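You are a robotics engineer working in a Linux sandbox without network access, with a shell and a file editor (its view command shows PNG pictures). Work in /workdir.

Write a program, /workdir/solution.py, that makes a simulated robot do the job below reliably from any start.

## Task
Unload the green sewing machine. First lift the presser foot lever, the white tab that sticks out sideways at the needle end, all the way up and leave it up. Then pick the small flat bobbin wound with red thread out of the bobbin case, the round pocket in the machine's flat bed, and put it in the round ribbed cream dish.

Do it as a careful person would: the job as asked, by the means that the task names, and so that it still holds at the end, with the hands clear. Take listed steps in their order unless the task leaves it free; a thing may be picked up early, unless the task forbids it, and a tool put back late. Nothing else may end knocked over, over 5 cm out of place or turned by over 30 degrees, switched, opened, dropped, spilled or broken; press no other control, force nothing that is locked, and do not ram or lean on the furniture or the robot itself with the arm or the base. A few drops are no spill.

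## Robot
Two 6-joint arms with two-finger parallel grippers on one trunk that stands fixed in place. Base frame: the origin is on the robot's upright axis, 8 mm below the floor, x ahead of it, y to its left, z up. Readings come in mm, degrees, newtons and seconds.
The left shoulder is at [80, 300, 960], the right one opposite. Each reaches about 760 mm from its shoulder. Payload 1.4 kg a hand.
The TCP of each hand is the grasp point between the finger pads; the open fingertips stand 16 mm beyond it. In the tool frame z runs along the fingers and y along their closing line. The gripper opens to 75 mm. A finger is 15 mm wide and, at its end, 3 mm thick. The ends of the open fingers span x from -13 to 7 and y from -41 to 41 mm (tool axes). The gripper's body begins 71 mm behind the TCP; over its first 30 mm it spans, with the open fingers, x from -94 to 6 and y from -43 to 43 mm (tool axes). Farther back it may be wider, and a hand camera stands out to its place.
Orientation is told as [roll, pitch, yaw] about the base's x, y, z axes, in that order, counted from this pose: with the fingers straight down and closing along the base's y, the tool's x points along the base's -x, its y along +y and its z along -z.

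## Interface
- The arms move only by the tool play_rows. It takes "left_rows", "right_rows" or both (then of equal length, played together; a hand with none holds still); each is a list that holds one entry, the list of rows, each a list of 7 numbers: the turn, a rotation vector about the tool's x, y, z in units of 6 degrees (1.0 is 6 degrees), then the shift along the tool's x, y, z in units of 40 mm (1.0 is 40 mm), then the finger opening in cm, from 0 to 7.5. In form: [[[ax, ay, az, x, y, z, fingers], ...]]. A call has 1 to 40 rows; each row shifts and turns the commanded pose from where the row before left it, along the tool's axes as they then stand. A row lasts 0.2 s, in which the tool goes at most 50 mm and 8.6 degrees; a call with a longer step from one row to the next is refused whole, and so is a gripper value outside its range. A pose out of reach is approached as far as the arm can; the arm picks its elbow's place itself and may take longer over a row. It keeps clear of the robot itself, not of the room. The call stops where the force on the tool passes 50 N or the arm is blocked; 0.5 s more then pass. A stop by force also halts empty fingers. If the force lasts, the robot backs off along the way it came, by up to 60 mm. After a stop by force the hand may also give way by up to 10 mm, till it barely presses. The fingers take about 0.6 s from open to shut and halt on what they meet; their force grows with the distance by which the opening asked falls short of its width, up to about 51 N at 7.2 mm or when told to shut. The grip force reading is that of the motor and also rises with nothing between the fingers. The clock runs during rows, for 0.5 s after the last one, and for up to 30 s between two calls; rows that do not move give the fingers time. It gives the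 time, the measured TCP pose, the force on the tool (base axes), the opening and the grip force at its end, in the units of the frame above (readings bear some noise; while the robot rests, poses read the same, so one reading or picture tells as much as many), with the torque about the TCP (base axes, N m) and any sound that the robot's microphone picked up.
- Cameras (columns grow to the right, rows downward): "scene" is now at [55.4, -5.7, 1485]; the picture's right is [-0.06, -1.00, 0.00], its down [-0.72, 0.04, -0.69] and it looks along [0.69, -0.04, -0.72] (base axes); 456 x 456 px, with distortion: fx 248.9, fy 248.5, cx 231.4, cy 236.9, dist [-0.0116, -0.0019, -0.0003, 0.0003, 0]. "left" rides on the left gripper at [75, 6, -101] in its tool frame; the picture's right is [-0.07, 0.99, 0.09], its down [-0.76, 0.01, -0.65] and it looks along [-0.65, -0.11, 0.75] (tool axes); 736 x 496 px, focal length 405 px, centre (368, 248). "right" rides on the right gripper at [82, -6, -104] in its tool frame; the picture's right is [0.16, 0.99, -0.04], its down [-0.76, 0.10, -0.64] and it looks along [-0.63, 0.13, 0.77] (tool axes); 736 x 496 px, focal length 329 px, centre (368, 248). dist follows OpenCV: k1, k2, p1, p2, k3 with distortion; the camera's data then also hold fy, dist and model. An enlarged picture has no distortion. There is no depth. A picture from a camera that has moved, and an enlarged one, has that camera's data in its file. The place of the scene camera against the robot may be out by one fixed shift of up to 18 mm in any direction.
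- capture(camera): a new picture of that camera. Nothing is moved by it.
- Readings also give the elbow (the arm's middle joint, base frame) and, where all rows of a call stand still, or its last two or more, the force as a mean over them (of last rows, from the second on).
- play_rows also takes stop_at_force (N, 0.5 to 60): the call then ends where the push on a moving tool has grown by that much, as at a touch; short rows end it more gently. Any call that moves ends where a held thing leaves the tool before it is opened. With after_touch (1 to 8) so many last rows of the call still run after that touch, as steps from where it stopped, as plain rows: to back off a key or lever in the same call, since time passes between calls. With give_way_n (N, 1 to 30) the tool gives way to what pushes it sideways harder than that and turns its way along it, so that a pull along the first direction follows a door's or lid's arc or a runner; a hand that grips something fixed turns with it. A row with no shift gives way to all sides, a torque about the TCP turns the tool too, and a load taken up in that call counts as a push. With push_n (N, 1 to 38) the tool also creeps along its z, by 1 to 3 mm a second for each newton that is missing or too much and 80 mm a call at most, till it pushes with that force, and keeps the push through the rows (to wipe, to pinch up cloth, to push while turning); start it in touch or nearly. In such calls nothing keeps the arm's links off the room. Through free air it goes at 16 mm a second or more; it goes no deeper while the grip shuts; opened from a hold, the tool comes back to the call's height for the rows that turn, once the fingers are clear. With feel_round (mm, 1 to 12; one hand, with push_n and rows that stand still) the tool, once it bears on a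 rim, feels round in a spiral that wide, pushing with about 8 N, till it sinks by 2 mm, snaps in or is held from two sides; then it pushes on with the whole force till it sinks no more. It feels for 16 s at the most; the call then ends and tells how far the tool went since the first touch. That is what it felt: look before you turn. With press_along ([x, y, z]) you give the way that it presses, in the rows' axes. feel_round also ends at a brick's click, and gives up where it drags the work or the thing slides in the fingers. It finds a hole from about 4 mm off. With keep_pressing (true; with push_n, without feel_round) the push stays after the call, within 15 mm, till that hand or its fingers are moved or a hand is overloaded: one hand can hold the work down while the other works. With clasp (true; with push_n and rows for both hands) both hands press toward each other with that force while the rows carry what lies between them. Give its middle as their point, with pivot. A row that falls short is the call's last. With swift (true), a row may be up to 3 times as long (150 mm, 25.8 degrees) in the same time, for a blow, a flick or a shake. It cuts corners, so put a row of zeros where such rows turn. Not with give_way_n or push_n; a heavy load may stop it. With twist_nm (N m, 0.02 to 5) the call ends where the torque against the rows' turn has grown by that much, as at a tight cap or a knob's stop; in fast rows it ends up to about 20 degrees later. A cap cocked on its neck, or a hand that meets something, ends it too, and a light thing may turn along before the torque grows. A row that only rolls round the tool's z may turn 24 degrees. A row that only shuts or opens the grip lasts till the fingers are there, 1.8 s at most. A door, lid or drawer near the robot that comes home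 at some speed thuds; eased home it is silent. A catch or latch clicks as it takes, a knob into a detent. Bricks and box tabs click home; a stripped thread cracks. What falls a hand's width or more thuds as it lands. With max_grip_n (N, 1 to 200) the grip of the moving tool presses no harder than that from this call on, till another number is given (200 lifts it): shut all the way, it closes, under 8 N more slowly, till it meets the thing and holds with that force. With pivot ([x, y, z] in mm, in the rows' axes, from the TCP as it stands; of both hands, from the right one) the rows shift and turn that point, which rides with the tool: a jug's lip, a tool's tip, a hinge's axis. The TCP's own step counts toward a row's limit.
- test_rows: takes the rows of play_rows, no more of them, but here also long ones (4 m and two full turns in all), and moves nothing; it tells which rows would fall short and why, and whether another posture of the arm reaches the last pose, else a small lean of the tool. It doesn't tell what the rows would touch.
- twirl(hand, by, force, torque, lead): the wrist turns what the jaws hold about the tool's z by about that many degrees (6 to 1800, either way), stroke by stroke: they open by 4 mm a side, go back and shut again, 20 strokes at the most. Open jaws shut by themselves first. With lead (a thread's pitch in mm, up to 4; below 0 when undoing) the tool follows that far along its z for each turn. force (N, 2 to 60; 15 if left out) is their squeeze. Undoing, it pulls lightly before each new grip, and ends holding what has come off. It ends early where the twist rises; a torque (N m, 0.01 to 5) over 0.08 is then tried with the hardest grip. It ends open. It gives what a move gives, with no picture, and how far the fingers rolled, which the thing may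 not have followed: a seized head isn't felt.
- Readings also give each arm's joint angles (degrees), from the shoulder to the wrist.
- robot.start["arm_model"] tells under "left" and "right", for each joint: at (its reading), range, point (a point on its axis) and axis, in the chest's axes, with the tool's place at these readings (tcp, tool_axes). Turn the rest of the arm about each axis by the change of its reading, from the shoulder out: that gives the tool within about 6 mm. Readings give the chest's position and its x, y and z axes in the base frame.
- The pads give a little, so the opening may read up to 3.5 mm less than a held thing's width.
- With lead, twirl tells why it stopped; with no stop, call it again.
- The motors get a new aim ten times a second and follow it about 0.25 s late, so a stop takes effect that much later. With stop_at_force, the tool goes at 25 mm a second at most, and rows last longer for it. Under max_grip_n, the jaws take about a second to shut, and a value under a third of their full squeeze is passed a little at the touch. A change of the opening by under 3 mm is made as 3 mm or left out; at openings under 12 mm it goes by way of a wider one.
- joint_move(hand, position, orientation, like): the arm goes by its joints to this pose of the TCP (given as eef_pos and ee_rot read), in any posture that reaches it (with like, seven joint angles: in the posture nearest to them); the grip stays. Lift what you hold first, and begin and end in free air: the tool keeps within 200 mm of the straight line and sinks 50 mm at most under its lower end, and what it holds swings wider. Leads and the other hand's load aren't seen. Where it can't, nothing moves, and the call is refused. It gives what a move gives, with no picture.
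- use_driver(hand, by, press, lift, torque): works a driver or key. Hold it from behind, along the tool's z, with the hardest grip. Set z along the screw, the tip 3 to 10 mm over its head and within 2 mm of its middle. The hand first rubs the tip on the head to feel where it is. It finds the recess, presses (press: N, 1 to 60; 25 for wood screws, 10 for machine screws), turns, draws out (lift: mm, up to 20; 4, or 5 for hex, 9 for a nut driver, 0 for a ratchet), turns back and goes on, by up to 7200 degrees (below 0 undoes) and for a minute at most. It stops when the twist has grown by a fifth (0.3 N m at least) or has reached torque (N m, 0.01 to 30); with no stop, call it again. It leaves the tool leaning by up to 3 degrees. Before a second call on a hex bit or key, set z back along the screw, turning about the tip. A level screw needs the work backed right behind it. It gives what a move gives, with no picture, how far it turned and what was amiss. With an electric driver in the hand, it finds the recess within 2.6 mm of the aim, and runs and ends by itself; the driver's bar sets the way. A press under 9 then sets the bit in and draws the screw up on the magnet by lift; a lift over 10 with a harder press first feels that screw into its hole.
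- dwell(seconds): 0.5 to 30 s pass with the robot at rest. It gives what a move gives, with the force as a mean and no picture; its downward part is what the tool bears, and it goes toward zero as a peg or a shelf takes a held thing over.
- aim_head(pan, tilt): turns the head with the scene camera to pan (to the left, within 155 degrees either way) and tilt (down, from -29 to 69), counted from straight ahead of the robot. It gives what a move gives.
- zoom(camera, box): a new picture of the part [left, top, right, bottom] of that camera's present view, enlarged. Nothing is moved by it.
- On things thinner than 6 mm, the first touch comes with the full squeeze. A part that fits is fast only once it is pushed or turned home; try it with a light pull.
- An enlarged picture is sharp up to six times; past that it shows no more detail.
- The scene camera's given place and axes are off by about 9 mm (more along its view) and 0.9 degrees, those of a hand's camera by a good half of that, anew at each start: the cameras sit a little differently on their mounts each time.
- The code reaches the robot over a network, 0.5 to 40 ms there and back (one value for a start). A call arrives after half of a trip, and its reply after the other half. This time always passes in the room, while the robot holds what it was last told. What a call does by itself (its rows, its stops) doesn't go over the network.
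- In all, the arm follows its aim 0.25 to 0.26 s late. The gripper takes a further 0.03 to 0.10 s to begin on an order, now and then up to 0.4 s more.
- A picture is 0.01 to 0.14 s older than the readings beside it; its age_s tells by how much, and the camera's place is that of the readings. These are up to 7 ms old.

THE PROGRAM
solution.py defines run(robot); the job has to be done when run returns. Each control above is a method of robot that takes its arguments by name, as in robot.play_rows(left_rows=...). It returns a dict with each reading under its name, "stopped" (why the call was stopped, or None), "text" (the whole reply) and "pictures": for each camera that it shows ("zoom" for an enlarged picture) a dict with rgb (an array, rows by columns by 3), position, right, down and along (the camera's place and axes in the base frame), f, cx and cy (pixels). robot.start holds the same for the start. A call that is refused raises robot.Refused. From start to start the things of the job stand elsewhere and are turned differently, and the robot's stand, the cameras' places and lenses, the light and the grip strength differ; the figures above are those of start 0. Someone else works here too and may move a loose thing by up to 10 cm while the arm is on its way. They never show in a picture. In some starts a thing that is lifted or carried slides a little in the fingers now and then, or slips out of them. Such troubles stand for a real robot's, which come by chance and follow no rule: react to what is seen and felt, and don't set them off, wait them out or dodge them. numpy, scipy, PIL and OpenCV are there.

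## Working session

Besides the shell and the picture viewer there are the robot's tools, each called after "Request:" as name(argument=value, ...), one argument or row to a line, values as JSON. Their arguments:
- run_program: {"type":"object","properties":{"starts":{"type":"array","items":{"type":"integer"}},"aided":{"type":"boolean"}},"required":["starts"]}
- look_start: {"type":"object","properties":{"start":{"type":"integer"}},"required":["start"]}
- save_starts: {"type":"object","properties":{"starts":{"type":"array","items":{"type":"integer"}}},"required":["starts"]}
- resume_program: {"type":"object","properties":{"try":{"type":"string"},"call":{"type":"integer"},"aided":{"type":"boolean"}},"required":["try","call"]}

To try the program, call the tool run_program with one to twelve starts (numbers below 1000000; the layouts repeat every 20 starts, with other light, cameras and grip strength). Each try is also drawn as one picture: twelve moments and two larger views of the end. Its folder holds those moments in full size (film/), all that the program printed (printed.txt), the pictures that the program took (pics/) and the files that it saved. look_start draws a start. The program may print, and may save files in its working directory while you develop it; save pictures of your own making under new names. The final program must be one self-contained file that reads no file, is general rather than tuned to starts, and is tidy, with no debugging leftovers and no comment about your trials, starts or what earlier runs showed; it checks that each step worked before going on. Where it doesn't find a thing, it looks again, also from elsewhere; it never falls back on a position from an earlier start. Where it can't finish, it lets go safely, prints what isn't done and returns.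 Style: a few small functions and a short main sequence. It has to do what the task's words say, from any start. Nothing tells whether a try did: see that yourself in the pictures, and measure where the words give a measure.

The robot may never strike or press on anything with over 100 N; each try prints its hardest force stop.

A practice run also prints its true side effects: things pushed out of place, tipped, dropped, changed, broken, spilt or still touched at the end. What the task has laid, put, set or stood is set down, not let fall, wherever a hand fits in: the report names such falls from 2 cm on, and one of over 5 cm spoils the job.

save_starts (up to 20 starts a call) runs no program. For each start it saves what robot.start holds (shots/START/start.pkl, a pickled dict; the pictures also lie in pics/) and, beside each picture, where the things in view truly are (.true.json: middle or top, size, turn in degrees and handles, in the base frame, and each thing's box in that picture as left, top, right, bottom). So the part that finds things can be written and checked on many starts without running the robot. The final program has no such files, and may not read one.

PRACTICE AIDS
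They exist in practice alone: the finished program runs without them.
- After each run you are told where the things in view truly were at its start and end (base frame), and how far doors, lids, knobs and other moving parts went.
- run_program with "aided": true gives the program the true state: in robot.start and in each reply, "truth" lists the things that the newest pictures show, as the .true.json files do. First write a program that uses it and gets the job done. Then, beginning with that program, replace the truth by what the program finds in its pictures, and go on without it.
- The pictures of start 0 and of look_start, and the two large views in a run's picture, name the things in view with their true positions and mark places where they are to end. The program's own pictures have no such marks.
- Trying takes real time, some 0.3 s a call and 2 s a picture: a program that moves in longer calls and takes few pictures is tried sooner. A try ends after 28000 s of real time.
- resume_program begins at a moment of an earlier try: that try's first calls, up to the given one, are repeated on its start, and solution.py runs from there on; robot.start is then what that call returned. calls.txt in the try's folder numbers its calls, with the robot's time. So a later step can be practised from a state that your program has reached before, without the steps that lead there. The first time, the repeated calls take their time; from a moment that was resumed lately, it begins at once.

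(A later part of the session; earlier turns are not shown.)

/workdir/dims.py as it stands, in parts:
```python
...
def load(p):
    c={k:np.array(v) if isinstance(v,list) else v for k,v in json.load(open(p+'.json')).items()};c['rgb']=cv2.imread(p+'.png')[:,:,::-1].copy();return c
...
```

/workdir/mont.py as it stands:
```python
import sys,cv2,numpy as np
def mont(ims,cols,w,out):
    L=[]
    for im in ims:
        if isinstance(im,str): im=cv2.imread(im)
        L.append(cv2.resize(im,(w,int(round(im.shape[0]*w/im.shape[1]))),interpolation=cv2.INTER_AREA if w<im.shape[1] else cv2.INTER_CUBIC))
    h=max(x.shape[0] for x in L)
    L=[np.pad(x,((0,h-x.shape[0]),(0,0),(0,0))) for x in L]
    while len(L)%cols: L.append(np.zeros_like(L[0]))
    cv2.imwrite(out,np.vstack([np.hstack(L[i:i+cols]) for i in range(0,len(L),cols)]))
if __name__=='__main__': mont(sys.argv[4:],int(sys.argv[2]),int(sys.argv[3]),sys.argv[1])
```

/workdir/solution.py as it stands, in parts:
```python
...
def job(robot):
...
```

```bash
cd /workdir; for s in 0 1 9; do echo == $s; grep -v '^$' runs/004_start$s/printed.txt | grep -v "now\|bob {" | sed 's/\["[a-z]* joints allow.*//; s/, /,/g; s/J \[[^]]*\]//; s/  */ /g; s/None//' | cut -c1-150 | awk -v s=$s 'NR<=(s==0?60:(s==1?20:16))'; done; python3 -c "
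import pickle
for e in pickle.load(open('runs/004_start9/log.pkl','rb')): print(e['tag'],e['truth']['presser foot lever']['centre'],end='; ')
"
```

```text
== 0
far l t 5.4 [708.9 15.5 922.4] err [-1.6 1.9 1.3] [0.4 0.4 0. ] F [-6.0,2.1,2.4] w 40.0  
near l t 6.4 [743. 3.9 911.8] err [-1.9 -3.6 8.1] [-0.1 -0.7 -0.2] F [-9.8,3.5,2.2] w 40.0  
 corr l t 7.1 [745.6 9.5 902.4] err [-0.8 -0.9 5.2] [ 0. -0.3 -0. ] F [-9.0,3.8,2.1] w 40.0  
 corr l t 7.9 [745.6 8.6 902.9] err [-0.2 -0.3 4.7] [ 0. -0.4 -0. ] F [-11.2,3.5,3.3] w 40.0  
 corr l t 8.6 [745.1 8.1 903.6] err [-0.2 0.1 4.8] [ 0. -0.3 -0. ] F [-4.8,2.7,2.2] w 40.0  
in l t 10.0 [777.6 -2.4 906.1] err [-1.7 -3.9 4.9] [ 0.1 -0.4 -0.2] F [-12.3,3.8,3.5] w 40.0  
 corr l t 10.8 [779.3 1.8 905.1] err [-1.3 -2.8 7.8] [-0. -0.6 -0. ] F [-7.3,3.0,2.2] w 40.0  
 corr l t 11.5 [779.4 2.2 904.9] err [-1.2 -2.1 10.7] [-0. -0.6 -0. ] F [-0.4,0.7,1.7] w 40.0  
 corr l t 12.2 [780.2 1.7 900.5] err [-0.3 -2. 9.2] [-0.2 -0.9 -0. ] F [-3.6,1.1,3.1] w 40.0  
lift l t 13.4 [779.4 1.2 902.9] err [-1.1 -2.5 6.6] [-0.2 -0.7 -0.1] F [-3.7,0.4,1.7] w 40.0  
lift l t 14.5 [779.2 2. 901.6] err [-1.3 -1.7 0.3] [-0.2 -0.6 0. ] F [5.1,-2.8,-0.3] w 40.0  
lift l t 15.6 [779. 2.3 901.4] err [-1.5 -1.4 -4.9] [-0. -0.2 -0. ] F [4.6,-1.9,-2.4] w 40.0  
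lift l t 16.8 [778.5 2.9 900.7] err [ -2. -0.8 -10.6] [0.2 0.5 0. ] F [3.7,-0.3,-1.9] w 40.0  
lift l t 17.9 [778.3 2.4 901.3] err [ -2.2 -1.3 -15. ] [0.3 0.8 0. ] F [2.9,-1.0,-2.4] w 40.0  
lift l t 19.0 [779. 2.2 911.9] err [-1.5 -1.5 -9.4] [0.2 0.3 0. ] F [7.5,-3.0,-2.4] w 40.0  
lift l t 20.1 [779. 2.7 911.2] err [ -1.5 -1. -15.1] [0.4 1. 0. ] F [2.2,-1.2,-1.3] w 40.0  
lift l t 21.3 [779.1 2.7 916. ] err [ -1.4 -1. -15.3] [0.4 1. 0. ] F [6.4,-2.6,-2.6] w 40.0  
lift l t 22.4 [779.2 2.4 917.5] err [ -1.3 -1.3 -18.8] [0.5 1.1 0. ] F [2.4,0.3,-2.7] w 40.0  
lower l t 23.6 [779.3 1.3 921.3] err [ 0. -0.2 7.1] [-0. 0. -0.] F [-6.2,2.0,2.3] w 40.0  
out l t 25.1 [740.2 11.3 899.1] err [ 0.2 2.9 -17.9] [ 0.5 1.7 -0.2] F [10.8,-3.7,-3.5] w 40.0  
far l t 26.2 [711.2 14.4 911.8] err [ 0.7 0.8 -9.3] [ 0.3 0.9 -0.2] F [5.1,-1.8,-2.1] w 40.0  
home l t 31.3 [399.5 295.9 891.1] err [ 2. -2.7 5.9] [-0.4 -0.6 -0. ] F [3.4,-0.8,1.8] w 40.0  
hover r t 34.9 [ 647.8 -160.1 917.1] err [-2.2 2.8 5.2] [ 0.3 -0.8 -0.2] F [-8.9,-1.3,-1.8] w 40.0  
near r t 35.9 [ 661.9 -158.7 880.9] err [-3.7 0.6 2.2] [ 0. 0.2 -0.3] F [-13.7,-3.0,-0.9] w 40.0  
 corr r t 36.6 [ 667.5 -157.6 881.4] err [-1.1 2.1 4.4] [ 0.2 -0.6 -0.3] F [-9.7,-2.0,-1.3] w 40.0  
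 corr r t 37.3 [ 667. -158.8 877.3] err [-0.1 2.2 2.5] [ 0.2 -0.4 -0.3] F [3.8,2.5,1.2] w 40.0  
 corr r t 38.0 [ 665.6 -159.4 874.4] err [-0.3 2. -1.5] [-0. 0. -0.4] F [7.2,2.1,1.3] w 40.0  
 corr r t 38.8 [ 665.5 -159.5 874.5] err [-0.4 1.8 -4.9] [-0. 0.1 -0.4] F [-3.4,-0.6,-1.8] w 40.0  
down r t 40.4 [ 665.3 -158.8 866.4] err [-0.3 0.5 3.7] [ 0.1 -0.1 -0.2] F [12.8,2.9,2.2] w 40.0  
 corr r t 41.1 [ 665.1 -159.3 865.9] err [-0.7 0.3 6.1] [ 0.1 -0.1 -0.2] F [8.9,2.6,4.5] w 40.0  
 corr r t 41.8 [ 665.5 -159.6 865.8] err [-0.8 -0. 8.6] [ 0.1 -0.2 -0.3] F [5.7,1.9,3.7] w 40.0  
 corr r t 42.5 [ 668.4 -158.6 866.5] err [ 2.1 0.7 11.8] [ 0.3 -0.9 -0.3] F [4.1,0.9,2.2] w 40.0  
 corr r t 43.2 [ 668.5 -158.6 865.4] err [ 4.4 1.2 13.7] [ 0.4 -1.3 -0.3] F [6.0,1.8,4.5] w 40.0  
shut r t 44.6 [ 668.4 -158.3 865.1] err [ 4.3 1.5 13.4] [ 0.5 -1.3 0. ] F [-0.7,-0.4,0.9] w 19.5  
up r t 46.2 [ 666.2 -158.6 903. ] err [0.6 0.7 5.3] [ 0.2 -0.5 -0. ] F [-6.9,-1.6,-0.9] w 19.5  
dishhover r t 49.1 [ 527.3 -101.3 895.4] err [-0.3 0.7 3.5] [ 0.1 -0.4 -0.3] F [-7.0,-2.6,-1.6] w 19.5  
in r t 51.1 [ 528.6 -100.6 839.4] err [1. 1.4 7.5] [ 0. -0.5 -0.3] F [-0.2,0.4,2.7] w 19.5  
 corr r t 51.8 [ 527.6 -101.7 833.2] err [0.9 1.5 7.4] [ 0. -0.5 -0.3] F [-0.2,0.1,1.2] w 19.5  
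sink r t 52.9 [ 527.8 -101.6 828.9] err [1.1 1.6 7.1] [ 0. -0.5 -0.3] F [-0.1,1.4,0.8] w 19.5  
sink r t 54.1 [ 528.6 -101.3 825.7] err [1.9 1.9 7.9] [ 0. -0.5 -0.3] F [-0.1,0.9,0.7] w 19.5  
sink r t 55.2 [ 528.2 -101.4 821.9] err [1.5 1.8 8.1] [ 0. -0.5 -0.3] F [-1.1,0.4,1.7] w 19.5  
sink r t 56.3 [ 529.5 -100.7 821.8] err [ 2.8 2.5 12. ] [ 0.2 -0.9 -0.3] F [-0.8,0.7,2.9] w 19.5  
sink r t 57.4 [ 529.7 -100.6 821.4] err [ 3. 2.6 15.6] [ 0.2 -0.9 -0.3] F [-0.5,0.4,5.0] w 19.5  
open r t 58.8 [ 529. -101.2 813.7] err [2.3 2. 7.9] [ 0. -0.8 0. ] F [0.6,1.1,2.8] w 28.5  
out r t 60.5 [ 525.4 -103.5 881.6] err [ -2.2 -1.5 -10.3] [-0.7 0.9 0. ] F [-1.3,0.3,-2.6] w 28.5  
home r t 62.9 [ 399.2 -298.4 882. ] err [ 1.7 0.5 -2.8] [-0. 0.2 -0.4] F [6.2,0.6,0.8] w 28.5  
== 1
park l t 3.2 [ 299.7 11.3 1003.9] err [-0.3 1.3 3.9] [-0.2 0.1 0. ] F [-1.6,3.4,-1.3] w 74.9  
far l t 10.2 [404.6 407.7 922.2] err [ 1.1 -2.2 2.9] [ 0.3 0. -0.5] F [-0.7,-0.5,2.9] w 40.0  
near l t 11.2 [422.2 436.5 897.5] err [-1.7 -0.5 1.7] [0.2 0.2 0. ] F [-1.9,-2.7,2.7] w 40.0  
 corr l t 12.0 [423.3 436.8 894.6] err [-2. -0.7 0.1] [0.1 0.4 0. ] F [-1.7,-1.2,4.5] w 40.0  
in l t 13.4 [442.9 463.6 889.1] err [-1.5 -0.6 1.7] [0.1 0.2 0. ] F [-1.6,-1.5,2.6] w 40.0  
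 corr l t 14.1 [443.6 463.6 887.5] err [-2. -1. 1.5] [0.1 0.3 0. ] F [-1.7,-1.1,3.2] w 40.0  
lift l t 15.3 [443. 464.5 886.6] err [-2.6 -0.1 -4.4] [-0. 0.6 0.1] F [-0.6,0.1,-3.6] w 40.0  
lift l t 16.5 [443.4 464.3 893.3] err [-2.2 -0.3 -2.7] [0. 0.4 0. ] F [-0.1,0.2,-2.2] w 40.0  
lift l t 17.6 [443. 463.8 893.4] err [-2.6 -0.8 -7.6] [-0.2 1.3 0. ] F [-0.4,-0.1,-3.8] w 40.0  
lift l t 18.8 [441.8 463. 893.7] err [ -3.8 -1.6 -12.3] [-0.4 2.4 -0.2] F [0.0,0.3,-5.2] w 40.0  
lift l t 19.9 [440.5 462.2 894.4] err [ -5.1 -2.4 -16.6] [-0.7 3.4 -0.3] F [0.9,0.9,-6.2] w 40.0  
lift l t 21.0 [438.9 461.9 894.6] err [ -6.7 -2.7 -21.4] [-1. 4.4 -0.4] F [1.9,0.5,-5.3] w 40.0  
lift l t 22.2 [437.6 461. 895.7] err [ -8. -3.6 -25.3] [-1.2 5.4 -0.6] F [3.0,0.7,-6.7] w 40.3  
lift l t 23.3 [436.1 460.3 896.2] err [ -9.5 -4.3 -29.8] [-1.4 6.4 -0.7] F [2.0,0.4,-7.3] w 40.3  
lift l t 24.4 [434.7 459.3 897. ] err [-10.9 -5.3 -34. ] [-1.7 7.2 -0.9] F [1.9,1.3,-8.0] w 40.3  
lower l t 25.9 [441.7 462.1 893.6] err [-2.7 -2.1 -6.8] [-0.3 2.2 -0.7] F [-2.5,0.4,3.7] w 40.0  
out l t 27.4 [422. 433.9 910.5] err [1. 0.7 0.4] [ 0.1 0.2 -0.3] F [1.8,1.9,-1.8] w 40.0  
far l t 28.5 [405.1 411.1 921.4] err [1.6 1.2 2.1] [ 0.1 -0.1 -0.3] F [3.4,0.6,-3.0] w 40.0  
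hover l t 29.8 [395.6 354.8 918.3] err [-175.8 23.4 15.2] [-54.5 -75.7 107.7] F [-0.8,0.2,3.5] w 40.0  ['left hand out of reach,approached as far as t
Traceback (most recent call last):
== 9
far r t 5.6 [633.9 17.4 931.4] err [-3.2 0.1 0.5] [-0.2 0.5 -0.3] F [-4.6,-2.1,1.8] w 40.0  
near r t 6.5 [665.3 32.3 914.9] err [-3.1 1. 6.2] [ 0.3 -0.3 -0.4] F [-10.6,-5.9,3.2] w 40.0  
 corr r t 7.2 [667.8 31.8 908.5] err [-3. 1.4 4.8] [ 0.2 -0. -0.4] F [-6.0,-3.5,2.5] w 40.0  
in r t 8.6 [688.9 44.1 908. ] err [-10.7 -1.1 6.6] [-1.3 0.3 -2.8] F [-29.8,-14.6,6.4] w 39.8  
 corr r t 9.3 [700.7 52.2 908.1] err [-7.5 6.1 12. ] [-0.4 -0.5 -1. ] F [-15.8,-7.3,4.5] w 39.8  
 corr r t 10.0 [701.6 52.3 907.8] err [-5.8 11.9 17.1] [ 0.4 -1.1 0.3] F [-5.6,0.0,2.9] w 39.8  
 corr r t 10.7 [701.5 51.1 907.2] err [-4.3 16.3 21.6] [ 1.4 -2.6 1.4] F [-1.5,2.2,3.5] w 39.8  
 corr r t 11.4 [707.1 32.1 896.7] err [ 2.8 2.1 15.7] [ 1.1 -1.9 0.4] F [1.5,-0.1,1.1] w 40.0  
lift r t 12.6 [705.6 31.7 890.8] err [1.3 1.7 4.8] [ 0.3 -0.7 0.4] F [2.1,1.4,0.0] w 40.0  
lift r t 13.7 [705.1 31.5 888. ] err [ 0.8 1.5 -3. ] [-0. -0.2 0.4] F [3.1,2.7,-1.5] w 40.0  
lift r t 14.8 [704.5 31.1 885.8] err [ 0.2 1.1 -10.2] [-0.3 0.3 0.4] F [5.9,3.4,-2.4] w 40.0  
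lift r t 15.9 [704.8 30.7 891.9] err [ 0.5 0.7 -9.1] [-0.3 0.2 0.4] F [5.9,3.5,-2.7] w 40.0  
lift r t 17.0 [705. 30.1 893.1] err [ 0.7 0.1 -12.9] [-0.6 0.5 0.3] F [3.2,1.9,-1.9] w 40.0  
lift r t 18.1 [704.8 30.9 901.5] err [ 0.5 0.9 -9.5] [-0.3 0.3 0.4] F [6.4,4.8,-3.1] w 40.0  
lift r t 19.2 [704.9 30.6 904.1] err [ 0.6 0.6 -11.9] [-0.4 0.5 0.4] F [3.8,2.5,-2.5] w 40.0  
lift r t 20.4 [704.8 30.7 908.9] err [ 0.5 0.7 -12.1] [-0.5 0.4 0.4] F [3.6,1.4,-2.2] w 40.0  
full [715.0, 28.0, 889.0]; machine_z [715.0, 28.0, 889.0]; dish_z [715.0, 28.0, 889.0]; tab_z [715.0, 28.0, 889.0]; lever_far [715.0, 28.0, 889.0]; lever_far_z [715.0, 28.0, 889.0]; lever_near [715.0, 28.0, 889.0]; lever_near_z [715.0, 28.0, 889.0]; lever_in [732.0, 40.0, 889.0]; lever_in_z [732.0, 40.0, 889.0]; lever_top [732.0, 40.0, 889.0]; lever_top_z [732.0, 40.0, 889.0]; lever_after [732.0, 40.0, 889.0]; lever_after_z [732.0, 40.0, 889.0]; bob_far [732.0, 40.0, 889.0]; bob_far_z [732.0, 40.0, 889.0]; bob_scene_z [732.0, 40.0, 889.0]; bob_near [732.0, 40.0, 889.0]; bob_near_z [732.0, 40.0, 889.0]; bob_in [732.0, 40.0, 889.0]; bob_in_z [732.0, 40.0, 889.0]; bob_shut [740.0, 41.0, 889.0]; bob_shut_z [740.0, 41.0, 889.0]; bob_up [740.0, 41.0, 889.0]; bob_up_z [740.0, 41.0, 889.0]; full_up [740.0, 41.0, 889.0]; dish_far [740.0, 41.0, 889.0]; dish_scene_z [740.0, 41.0, 889.0]; dish_in [740.0, 41.0, 889.0]; dish_after [740.0, 41.0, 889.0]; end_dish_z [740.0, 41.0, 889.0]; end_tab_z [740.0, 41.0, 889.0]; 
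```

```bash
cd /workdir; cat > showlog.py <<'E'
import sys,pickle,cv2
from mont import mont
tags=sys.argv[3].split(',');ims=[]
for r in sys.argv[4:]:
    L=pickle.load(open(r+'/log.pkl','rb'))
    for t in tags:
        for e in L:
            if e['tag']==t:
                im=e['pic']['rgb'][:,:,::-1].copy();cv2.putText(im,r.split('start')[-1]+' '+t,(5,25),0,.9,(0,255,255),2);ims.append(im)
mont(ims,int(sys.argv[1]),int(sys.argv[2]),'v/a.png')
E
python3 showlog.py 4 450 lever_far,lever_near_z,lever_in,lever_top runs/004_start{0,1,9}
```

```text
(no output)
```

View /workdir/v/a.png

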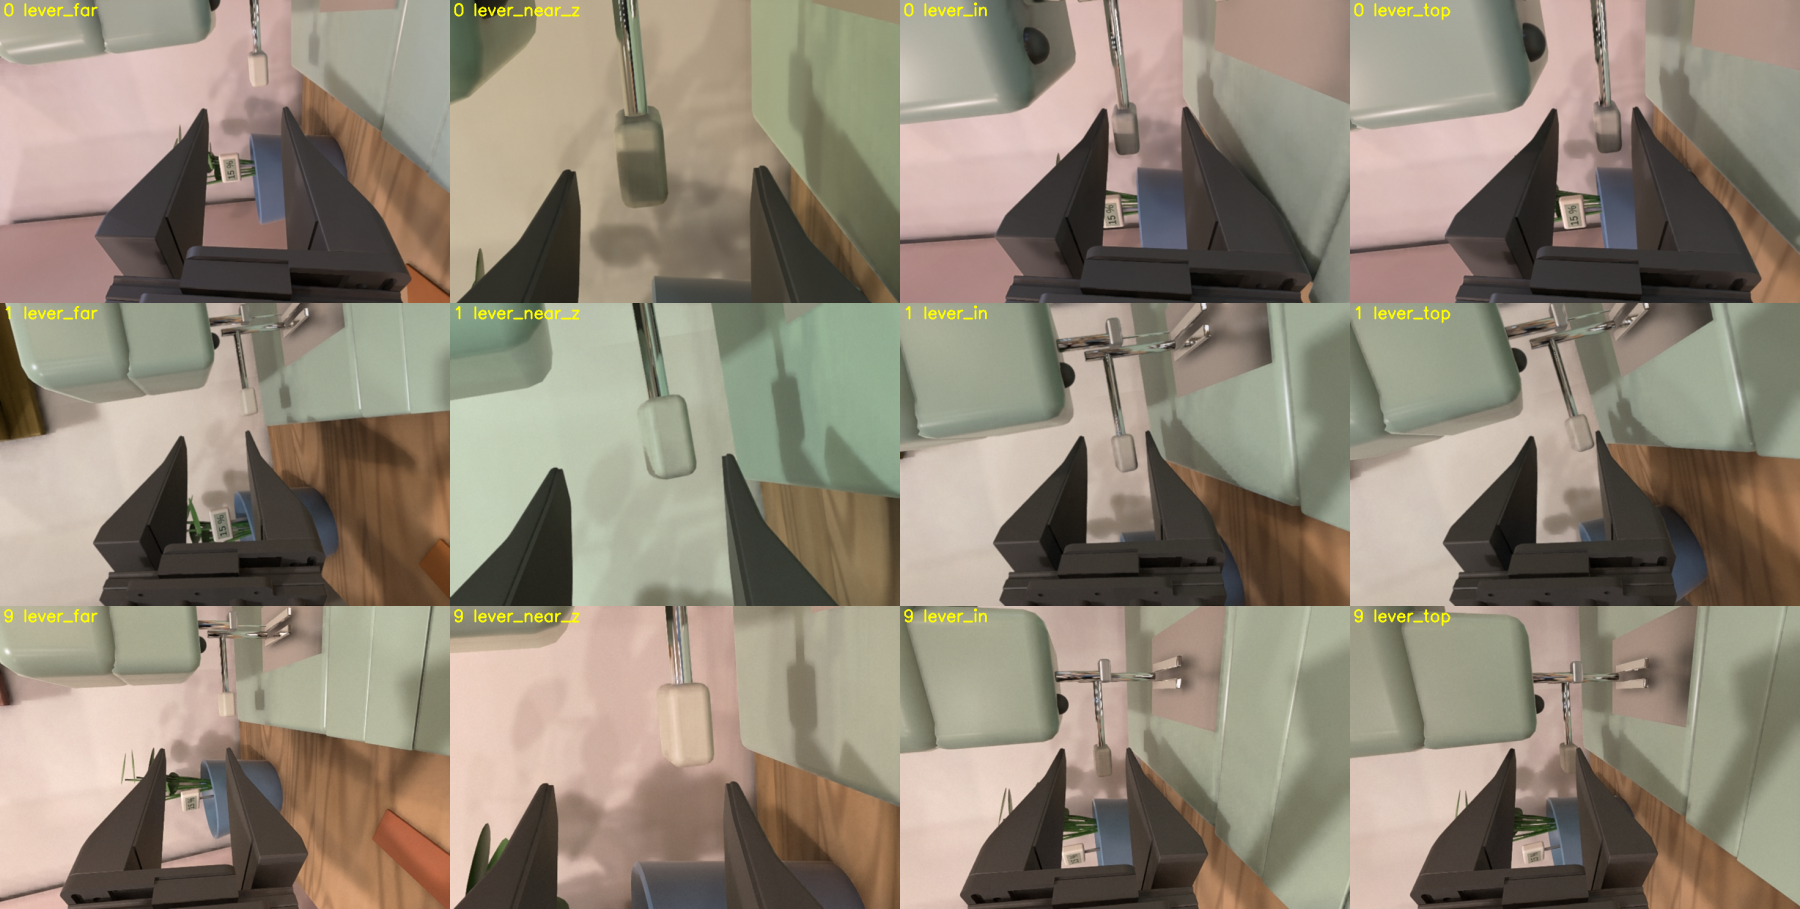

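```bash
cd /workdir; cat > kin.py <<'E'
import itertools
import cv2
import numpy as np
from scipy.optimize import least_squares, minimize
from scipy.spatial.transform import Rotation

UP = np.array([0.0, 0.0, 1.0])
FINGERS_DOWN = np.diag([-1.0, 1.0, -1.0])
ARM_BASE = {"left": np.array([60.0, 300.0, 960.0]), "right": np.array([60.0, -300.0, 960.0])}
SHOULDER_OUT, UPPER_ARM, FOREARM, WRIST_LINK, ELBOW_KINK = 20.0, 264.0, 252.3, 73.9, 13.76
WRIST = np.array([-43.9, 0.0, -166.4])
def unit(v):
    return v / np.linalg.norm(v, axis=-1, keepdims=True)
def turn(vector):
    return Rotation.from_rotvec(vector, degrees=True).as_matrix()
def turn_of(matrix):
    return Rotation.from_matrix(matrix).as_rotvec(degrees=True)
def attitude(yaw, lean, roll=0.0):
    return turn([0, 0, yaw]) @ turn([0, -lean, 0]) @ FINGERS_DOWN @ turn([0, 0, roll])
def bearing(v):
    return np.degrees(np.arctan2(v[1], v[0]))
def chain(side, q):
    swing = turn([0, 0, q[0]])
    slopes = np.radians([90, q[1], q[1] + q[2] - ELBOW_KINK, q[1] + q[2] + q[3]])
    links = np.c_[np.sin(slopes), np.zeros(4), np.cos(slopes)] * np.c_[[SHOULDER_OUT, UPPER_ARM, FOREARM, WRIST_LINK]]
    points = ARM_BASE[side] + np.cumsum(links @ swing.T, axis=0)
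    return points, swing @ Rotation.from_euler("YXZ", [q[1] + q[2] + q[3], -q[4], q[5]], degrees=True).as_matrix()
def tool_pose(side, q):
    points, axes = chain(side, q)
    return points[-1] - axes @ WRIST, axes
def joints_for(side, place, axes):
    wrist = place + axes @ WRIST - ARM_BASE[side]
    swing = turn([0, 0, bearing(wrist)])
    slope, aside, roll = Rotation.from_matrix(swing.T @ axes).as_euler("YXZ", degrees=True)
    out, _, high = wrist @ swing - turn([0, slope, 0])[:, 2] * WRIST_LINK - [SHOULDER_OUT, 0, 0]
    bend = np.arccos(np.clip((out**2 + high**2 - UPPER_ARM**2 - FOREARM**2) / (2 * UPPER_ARM * FOREARM), -1, 1))
    shoulder = np.degrees(np.arctan2(out, high) - np.arctan2(FOREARM * np.sin(bend), UPPER_ARM + FOREARM * np.cos(bend)))
    elbow = np.degrees(bend) + ELBOW_KINK
    return np.array([bearing(wrist), shoulder, elbow, slope % 360 - shoulder - elbow, -aside, roll])
E
cat kin.py > solution.py; cat >> solution.py <<'E'
import pickle
LOG=[]
class Arm:
    def __init__(s,robot,side):
        s.robot,s.side,s.r=robot,side,robot.start
        s.aim=s.q;s.opening=40
    @property
    def pose(s): return np.array(s.r[s.side+'_eef_pos'],float),Rotation.from_euler('xyz',s.r[s.side+'_ee_rot'],degrees=True).as_matrix()@FINGERS_DOWN
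    @property
    def q(s): return joints_for(s.side,*s.pose)
    def drive(s,*qs,tag='',n=None,still=0):
        rows=[]
        for q in qs:
            m=n or int(np.abs(q-s.aim).max()/3)+1
            w=[tool_pose(s.side,x) for x in np.linspace(s.aim,q,m+1)]
            rows+=[[*(turn_of(a[1].T@b[1])/6),*((b[0]-a[0])@a[1]/40),s.opening/10] for a,b in zip(w,w[1:])]
            s.aim=np.array(q,float)
        rows=np.array(rows+[[0]*6+[s.opening/10]]*still).tolist()
        for i in range(0,len(rows),40): s.r=s.robot.play_rows(**{s.side+'_rows':[rows[i:i+40]]})
        LOG.append(dict(tag=tag,aim=s.aim,q=s.q,J=s.r[s.side+'_joint angles'],F=s.r[s.side+'_force'],M=s.r[s.side+'_moment'],t=s.r['time_s'],p=s.pose[0],x=[k for k in s.r if 'reach' in k],stop=s.r['stopped']))
def run(robot):
    A=Arm(robot,'right');print(A.q,A.r['right_joint angles'])
    q0=joints_for('right',np.array([780,-300,905.]),attitude(0,80,-90))
    A.drive(q0,tag='go')
    for j in range(5):
        e=np.eye(6)[j]*(0.2 if j<3 else 0.3)
        for sg,n in ((1,14),(-1,22),(1,8)):
            for k in range(n): A.drive(A.aim+sg*e,tag=f'j{j}')
    rng=np.random.default_rng(0)
    for k in range(40):
        A.drive(q0+rng.uniform(-4,4,6),tag='rand',n=[1,2,4,8][k%4])
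        if k<12: A.drive(A.aim,tag='still')
    for k in range(14):
        A.drive(np.array([0,85,36-2*k,-10,0,-90.]),tag='stretch')
    pickle.dump(LOG,open('log.pkl','wb'))
E
```

```text
(no output)
```

Request:
run_program(
  starts=[6,10],
)

```text
start 6: the program crashed; ended at 164 s after 222 calls; force stops 0; side effects: none; picture: runs/005_start6/film.png
truly, at the start (base frame, mm): presser foot lever middle [561.0, 475.0, 889.0], slid to 13.2 (shut 0.0, open 13.0); wound bobbin middle [681.0, 348.0, 849.0], turned 175.0 degrees; ramekin middle [464.0, 224.0, 812.0], turned -153.0 degrees; stiff leather strap middle [391.0, 370.0, 791.0], turned 2.0 degrees; needle bar middle [596.0, 452.0, 903.0], slid to -0.0 (shut 0.0, open 19.0); potted money plant middle [413.0, 629.0, 914.0], turned 10.0 degrees; sewing run key middle [667.0, 416.0, 1009.0], slid to -0.0 (shut 0.0, open 3.0); sewing machine middle [700.0, 447.0, 925.0], turned -5.0 degrees; stitch length dial middle [835.0, 390.0, 914.0], turned to 0.0 degrees (shut 0.0, open 120.0)
truly, at the end (base frame, mm): presser foot lever middle [561.0, 475.0, 889.0], slid to 13.2 (shut 0.0, open 13.0); wound bobbin middle [681.0, 348.0, 849.0], turned 175.0 degrees; ramekin middle [464.0, 224.0, 812.0], turned -153.0 degrees; stiff leather strap middle [391.0, 370.0, 791.0], turned 2.0 degrees; needle bar middle [596.0, 452.0, 903.0], slid to -0.0 (shut 0.0, open 19.0); potted money plant middle [413.0, 629.0, 914.0], turned 10.0 degrees; sewing run key middle [667.0, 416.0, 1009.0], slid to -0.0 (shut 0.0, open 3.0); sewing machine middle [700.0, 447.0, 925.0], turned -5.0 degrees; stitch length dial middle [835.0, 390.0, 914.0], turned to 0.0 degrees (shut 0.0, open 120.0)
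truly, parts that move: presser foot lever slides from 0 (shut) to 13 (open) mm: 13.2 at the start, 13.2 to 13.2 on the way, 13.2 at the end; needle bar slides from 0 (shut) to 19 (open) mm: -0 at the start, -0 to -0 on the way, -0 at the end; sewing run key slides from 0 (shut) to 3 (open) mm: -0 at the start, -0 to -0 on the way, -0 at the end; stitch length dial turns from 0 (shut) to 120 (open) degrees: 0 at the start, 0 to 0 on the way, 0 at the end
[-0.30525167 26.78747424 93.44667903 59.86424701 -0.3005285  -0.3052554 ] [-0.3, 26.8, 0.0, 93.4, 60.0, 90.3, -0.3]
Traceback (most recent call last):
  File "solution.py", line 70, in run
    A.drive(q0+rng.uniform(-4,4,6),tag='rand',n=[1,2,4,8][k%4])
    ~~~~~~~^^^^^^^^^^^^^^^^^^^^^^^^^^^^^^^^^^^^^^^^^^^^^^^^^^^^
  File "solution.py", line 58, in drive
    for i in range(0,len(rows),40): s.r=s.robot.play_rows(**{s.side+'_rows':[rows[i:i+40]]})
                                        ~~~~~~~~~~~~~~~~~^^^^^^^^^^^^^^^^^^^^^^^^^^^^^^^^^^^
Refused: row 1 steps farther than a row can; nothing moved

start 10: the program crashed; ended at 172 s after 222 calls; force stops 0; side effects: none; picture: runs/005_start10/film.png
truly, at the start (base frame, mm): presser foot lever middle [530.0, 464.0, 887.0], slid to 13.2 (shut 0.0, open 13.0); ramekin middle [514.0, 204.0, 810.0], turned -20.0 degrees; stiff leather strap middle [340.0, 349.0, 788.0], turned 9.0 degrees; needle bar middle [566.0, 442.0, 901.0], slid to -0.0 (shut 0.0, open 19.0); potted money plant middle [363.0, 573.0, 912.0], turned 47.0 degrees; sewing machine middle [670.0, 440.0, 923.0], turned -4.0 degrees; stitch length dial middle [806.0, 386.0, 912.0], turned to 0.0 degrees (shut 0.0, open 120.0)
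truly, at the end (base frame, mm): presser foot lever middle [530.0, 464.0, 887.0], slid to 13.2 (shut 0.0, open 13.0); ramekin middle [514.0, 204.0, 810.0], turned -20.0 degrees; stiff leather strap middle [340.0, 349.0, 788.0], turned 9.0 degrees; needle bar middle [566.0, 442.0, 901.0], slid to -0.0 (shut 0.0, open 19.0); potted money plant middle [363.0, 573.0, 912.0], turned 47.0 degrees; sewing machine middle [670.0, 440.0, 923.0], turned -4.0 degrees; stitch length dial middle [806.0, 386.0, 912.0], turned to 0.0 degrees (shut 0.0, open 120.0)
truly, parts that move: presser foot lever slides from 0 (shut) to 13 (open) mm: 13.2 at the start, 13.2 to 13.2 on the way, 13.2 at the end; needle bar slides from 0 (shut) to 19 (open) mm: -0 at the start, -0 to -0 on the way, -0 at the end; stitch length dial turns from 0 (shut) to 120 (open) degrees: 0 at the start, 0 to 0 on the way, 0 at the end
[-0.26156169 26.81729532 93.42100912 59.95986743 -0.40090885 -0.2615665 ] [-0.3, 26.8, 0.0, 93.4, 59.9, 90.4, -0.3]
Traceback (most recent call last):
  File "solution.py", line 70, in run
    A.drive(q0+rng.uniform(-4,4,6),tag='rand',n=[1,2,4,8][k%4])
    ~~~~~~~^^^^^^^^^^^^^^^^^^^^^^^^^^^^^^^^^^^^^^^^^^^^^^^^^^^^
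  File "solution.py", line 58, in drive
    for i in range(0,len(rows),40): s.r=s.robot.play_rows(**{s.side+'_rows':[rows[i:i+40]]})
                                        ~~~~~~~~~~~~~~~~~^^^^^^^^^^^^^^^^^^^^^^^^^^^^^^^^^^^
Refused: row 1 steps farther than a row can; nothing moved
```

```bash
cd /workdir; python3 - <<'E'
s=open('solution.py').read()
s=s.replace("m=n or int(np.abs(q-s.aim).max()/3)+1","a,b=tool_pose(s.side,q),tool_pose(s.side,s.aim);m=max(n or int(np.abs(q-s.aim).max()/3)+1,int(np.linalg.norm(a[0]-b[0])/35)+1,int(np.linalg.norm(turn_of(a[1].T@b[1]))/6)+1)")
s=s.replace("def run(robot):","def run(robot):\n    try: job(robot)\n    finally: pickle.dump(LOG,open('log.pkl','wb'))\ndef job(robot):")
open('solution.py','w').write(s)
E
```

```text
(no output)
```

Request:
run_program(
  starts=[6,10],
)

```text
start 6: the program ran to its end; ended at 241 s after 287 calls; force stops 0; side effects: none; picture: runs/006_start6/film.png
truly, at the start (base frame, mm): presser foot lever middle [561.0, 475.0, 889.0], slid to 13.2 (shut 0.0, open 13.0); wound bobbin middle [681.0, 348.0, 849.0], turned 175.0 degrees; ramekin middle [464.0, 224.0, 812.0], turned -153.0 degrees; stiff leather strap middle [391.0, 370.0, 791.0], turned 2.0 degrees; needle bar middle [596.0, 452.0, 903.0], slid to -0.0 (shut 0.0, open 19.0); potted money plant middle [413.0, 629.0, 914.0], turned 10.0 degrees; sewing run key middle [667.0, 416.0, 1009.0], slid to -0.0 (shut 0.0, open 3.0); sewing machine middle [700.0, 447.0, 925.0], turned -5.0 degrees; stitch length dial middle [835.0, 390.0, 914.0], turned to 0.0 degrees (shut 0.0, open 120.0)
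truly, at the end (base frame, mm): presser foot lever middle [561.0, 475.0, 889.0], slid to 13.2 (shut 0.0, open 13.0); wound bobbin middle [681.0, 348.0, 849.0], turned 175.0 degrees; ramekin middle [464.0, 224.0, 812.0], turned -153.0 degrees; stiff leather strap middle [391.0, 370.0, 791.0], turned 2.0 degrees; needle bar middle [596.0, 452.0, 903.0], slid to -0.0 (shut 0.0, open 19.0); potted money plant middle [413.0, 629.0, 914.0], turned 10.0 degrees; sewing run key middle [667.0, 416.0, 1009.0], slid to -0.0 (shut 0.0, open 3.0); sewing machine middle [700.0, 447.0, 925.0], turned -5.0 degrees; stitch length dial middle [835.0, 390.0, 914.0], turned to 0.0 degrees (shut 0.0, open 120.0)
truly, parts that move: presser foot lever slides from 0 (shut) to 13 (open) mm: 13.2 at the start, 13.2 to 13.2 on the way, 13.2 at the end; needle bar slides from 0 (shut) to 19 (open) mm: -0 at the start, -0 to -0 on the way, -0 at the end; sewing run key slides from 0 (shut) to 3 (open) mm: -0 at the start, -0 to -0 on the way, -0 at the end; stitch length dial turns from 0 (shut) to 120 (open) degrees: 0 at the start, 0 to 0 on the way, 0 at the end
[-0.30525167 26.78747424 93.44667903 59.86424701 -0.3005285  -0.3052554 ] [-0.3, 26.8, 0.0, 93.4, 60.0, 90.3, -0.3]

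start 10: the program ran to its end; ended at 250 s after 287 calls; force stops 0; side effects: none; picture: runs/006_start10/film.png
truly, at the start (base frame, mm): presser foot lever middle [530.0, 464.0, 887.0], slid to 13.2 (shut 0.0, open 13.0); ramekin middle [514.0, 204.0, 810.0], turned -20.0 degrees; stiff leather strap middle [340.0, 349.0, 788.0], turned 9.0 degrees; needle bar middle [566.0, 442.0, 901.0], slid to -0.0 (shut 0.0, open 19.0); potted money plant middle [363.0, 573.0, 912.0], turned 47.0 degrees; sewing machine middle [670.0, 440.0, 923.0], turned -4.0 degrees; stitch length dial middle [806.0, 386.0, 912.0], turned to 0.0 degrees (shut 0.0, open 120.0)
truly, at the end (base frame, mm): presser foot lever middle [530.0, 464.0, 887.0], slid to 13.2 (shut 0.0, open 13.0); ramekin middle [514.0, 204.0, 810.0], turned -20.0 degrees; stiff leather strap middle [340.0, 349.0, 788.0], turned 9.0 degrees; needle bar middle [566.0, 442.0, 901.0], slid to -0.0 (shut 0.0, open 19.0); potted money plant middle [363.0, 573.0, 912.0], turned 47.0 degrees; sewing machine middle [670.0, 440.0, 923.0], turned -4.0 degrees; stitch length dial middle [806.0, 386.0, 912.0], turned to 0.0 degrees (shut 0.0, open 120.0)
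truly, parts that move: presser foot lever slides from 0 (shut) to 13 (open) mm: 13.2 at the start, 13.2 to 13.2 on the way, 13.2 at the end; needle bar slides from 0 (shut) to 19 (open) mm: -0 at the start, -0 to -0 on the way, -0 at the end; stitch length dial turns from 0 (shut) to 120 (open) degrees: 0 at the start, 0 to 0 on the way, 0 at the end
[-0.26156169 26.81729532 93.42100912 59.95986743 -0.40090885 -0.2615665 ] [-0.3, 26.8, 0.0, 93.4, 59.9, 90.4, -0.3]
```

```bash
cd /workdir; cat > sysid.py <<'E'
import pickle,numpy as np,sys
np.set_printoptions(linewidth=250,suppress=True)
for r in sys.argv[1:]:
    L=pickle.load(open(r+'/log.pkl','rb'));print(r,L[0]['aim'].round(1))
    for j in range(5):
        print(j,' '.join(f"{(e['aim'][j]-e['q'][j])*10:.0f}" for e in L if e['tag']==f'j{j}'))
    R=[(e,L[i-1]) for i,e in enumerate(L) if e['tag']=='rand']
    for j in range(6):
        d=np.array([(e['aim'][j]-p['q'][j],e['aim'][j]-e['q'][j]) for e,p in R])
        print('rand',j,[(round(d[m,1].mean(),2).item(),round(d[m,1].std(),2).item(),int(m.sum())) for m in (d[:,0]>1.5,d[:,0]<-1.5)])
    print('still',np.abs([e['q']-L[i-1]['q'] for i,e in enumerate(L) if e['tag']=='still']).max(0).round(2))
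    print([(e['aim'][2].item(),e['J'][3],e['x']) for e in L if e['tag']=='stretch'])
E
python3 sysid.py runs/006_*
```

```text
runs/006_start10 [  4.5  66.6  65.1 -31.7  -4.4 -89.2]
0 2 1 2 2 2 3 2 1 3 3 2 3 3 2 1 0 -1 -2 -1 -2 -1 -1 -2 -2 -2 -2 -2 -3 -2 -2 -3 -2 -1 -2 -2 -1 -1 1 3 3 2 3 2 2
1 7 8 8 9 8 7 7 6 7 7 8 7 7 7 6 4 1 -0 -2 -4 -6 -8 -10 -12 -13 -14 -13 -12 -13 -12 -13 -13 -12 -13 -13 -12 -10 -8 -6 -4 -3 -1 1 3
2 3 5 4 6 8 7 5 5 3 1 3 4 3 3 2 -2 -3 -1 -4 -4 0 -1 -3 -3 0 -2 -3 -3 -6 -5 -6 -5 -5 -6 -3 2 3 5 7 6 3 4 5 5
3 3 3 6 7 2 6 5 2 5 3 0 2 2 3 -1 -3 -6 -7 -10 -10 -11 -7 -8 -10 -12 -2 -6 -6 -9 -7 -5 -8 -4 -8 -6 -7 -6 -3 0 -1 2 0 2 0
4 2 3 3 6 2 6 2 4 7 4 6 4 7 4 2 -1 -0 -4 -4 -3 -4 -4 -4 -5 -7 -3 -3 -3 -4 -4 -5 -5 -5 -5 -5 -5 -1 0 1 5 6 2 4 8
rand 0 [(0.16, 0.11, 14), (-0.15, 0.1, 14)]
rand 1 [(0.48, 0.17, 11), (-1.45, 0.33, 15)]
rand 2 [(0.97, 0.43, 19), (0.1, 0.49, 15)]
rand 3 [(0.32, 0.3, 11), (-0.65, 0.27, 14)]
rand 4 [(0.26, 0.19, 10), (-0.28, 0.18, 11)]
rand 5 [(0.26, 0.1, 16), (-0.29, 0.12, 12)]
still [0.04 0.1  0.19 0.13 0.06 0.09]
[(36.0, 36.0, []), (34.0, 32.9, []), (32.0, 31.0, []), (30.0, 27.7, []), (28.0, 26.3, []), (26.0, 20.7, []), (24.0, 17.2, []), (22.0, 16.0, []), (20.0, 15.9, []), (18.0, 18.0, []), (16.0, 16.5, []), (14.0, 15.6, []), (12.0, 15.3, []), (10.0, 17.1, [])]
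runs/006_start6 [  4.5  66.6  65.1 -31.7  -4.4 -89.2]
0 3 2 2 3 3 3 3 3 2 2 2 3 3 3 1 1 -1 -1 -3 -3 -2 -2 -2 -1 -3 -2 -1 -3 -3 -2 -4 -2 -1 -3 -2 -2 -0 -1 2 3 2 3 1 2
1 8 7 7 8 8 8 7 8 9 9 10 9 9 9 8 5 4 2 0 -3 -4 -6 -8 -10 -10 -12 -12 -12 -12 -11 -12 -12 -12 -14 -11 -12 -10 -7 -6 -4 -2 0 2 4
2 1 3 5 6 3 6 5 5 6 5 5 5 4 3 1 -1 -3 -4 -3 -2 -3 -5 -6 -3 -1 -1 -1 -0 0 -2 -4 -2 -1 -3 -4 -3 -2 0 2 4 6 5 7 7
3 0 3 -2 0 3 -1 1 5 3 5 2 3 6 -2 -1 -4 -8 -8 -10 -8 -4 -6 -10 -3 -5 -7 -10 -5 -8 -2 -4 -8 -2 -5 -8 -2 0 1 -1 2 -1 2 2 2
4 2 2 3 5 2 5 1 4 -1 3 6 3 6 2 -1 -4 -2 -6 -4 -3 -2 -6 -5 -5 -4 -4 -4 -4 -4 -4 -4 -4 -3 -3 -3 -2 2 0 3 4 5 -0 3 4
rand 0 [(0.2, 0.09, 14), (-0.19, 0.08, 14)]
rand 1 [(0.56, 0.17, 11), (-1.29, 0.25, 15)]
rand 2 [(0.84, 0.24, 19), (-0.04, 0.31, 15)]
rand 3 [(0.23, 0.23, 11), (-0.73, 0.29, 14)]
rand 4 [(0.24, 0.12, 10), (-0.32, 0.14, 12)]
rand 5 [(0.34, 0.13, 16), (-0.27, 0.09, 12)]
still [0.06 0.07 0.22 0.29 0.14 0.1 ]
[(36.0, 35.8, []), (34.0, 32.9, []), (32.0, 30.5, []), (30.0, 29.4, []), (28.0, 27.3, []), (26.0, 24.9, []), (24.0, 20.1, []), (22.0, 15.4, []), (20.0, 14.9, []), (18.0, 17.2, []), (16.0, 15.0, []), (14.0, 8.5, []), (12.0, 13.9, []), (10.0, 13.5, [])]
```

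```bash
cd /workdir; python3 showlog.py 4 450 bob_far,bob_near_z,bob_in_z,bob_up_z,dish_far,dish_in,dish_after,end_dish_z runs/004_start{0,9}; python3 -c "
import cv2,numpy as np
im=cv2.imread('v/a.png');h=im.shape[0]//4
cv2.imwrite('v/a.png',np.vstack([im[i*h:i*h+304] for i in range(4)]))"
```

```text
(no output)
```

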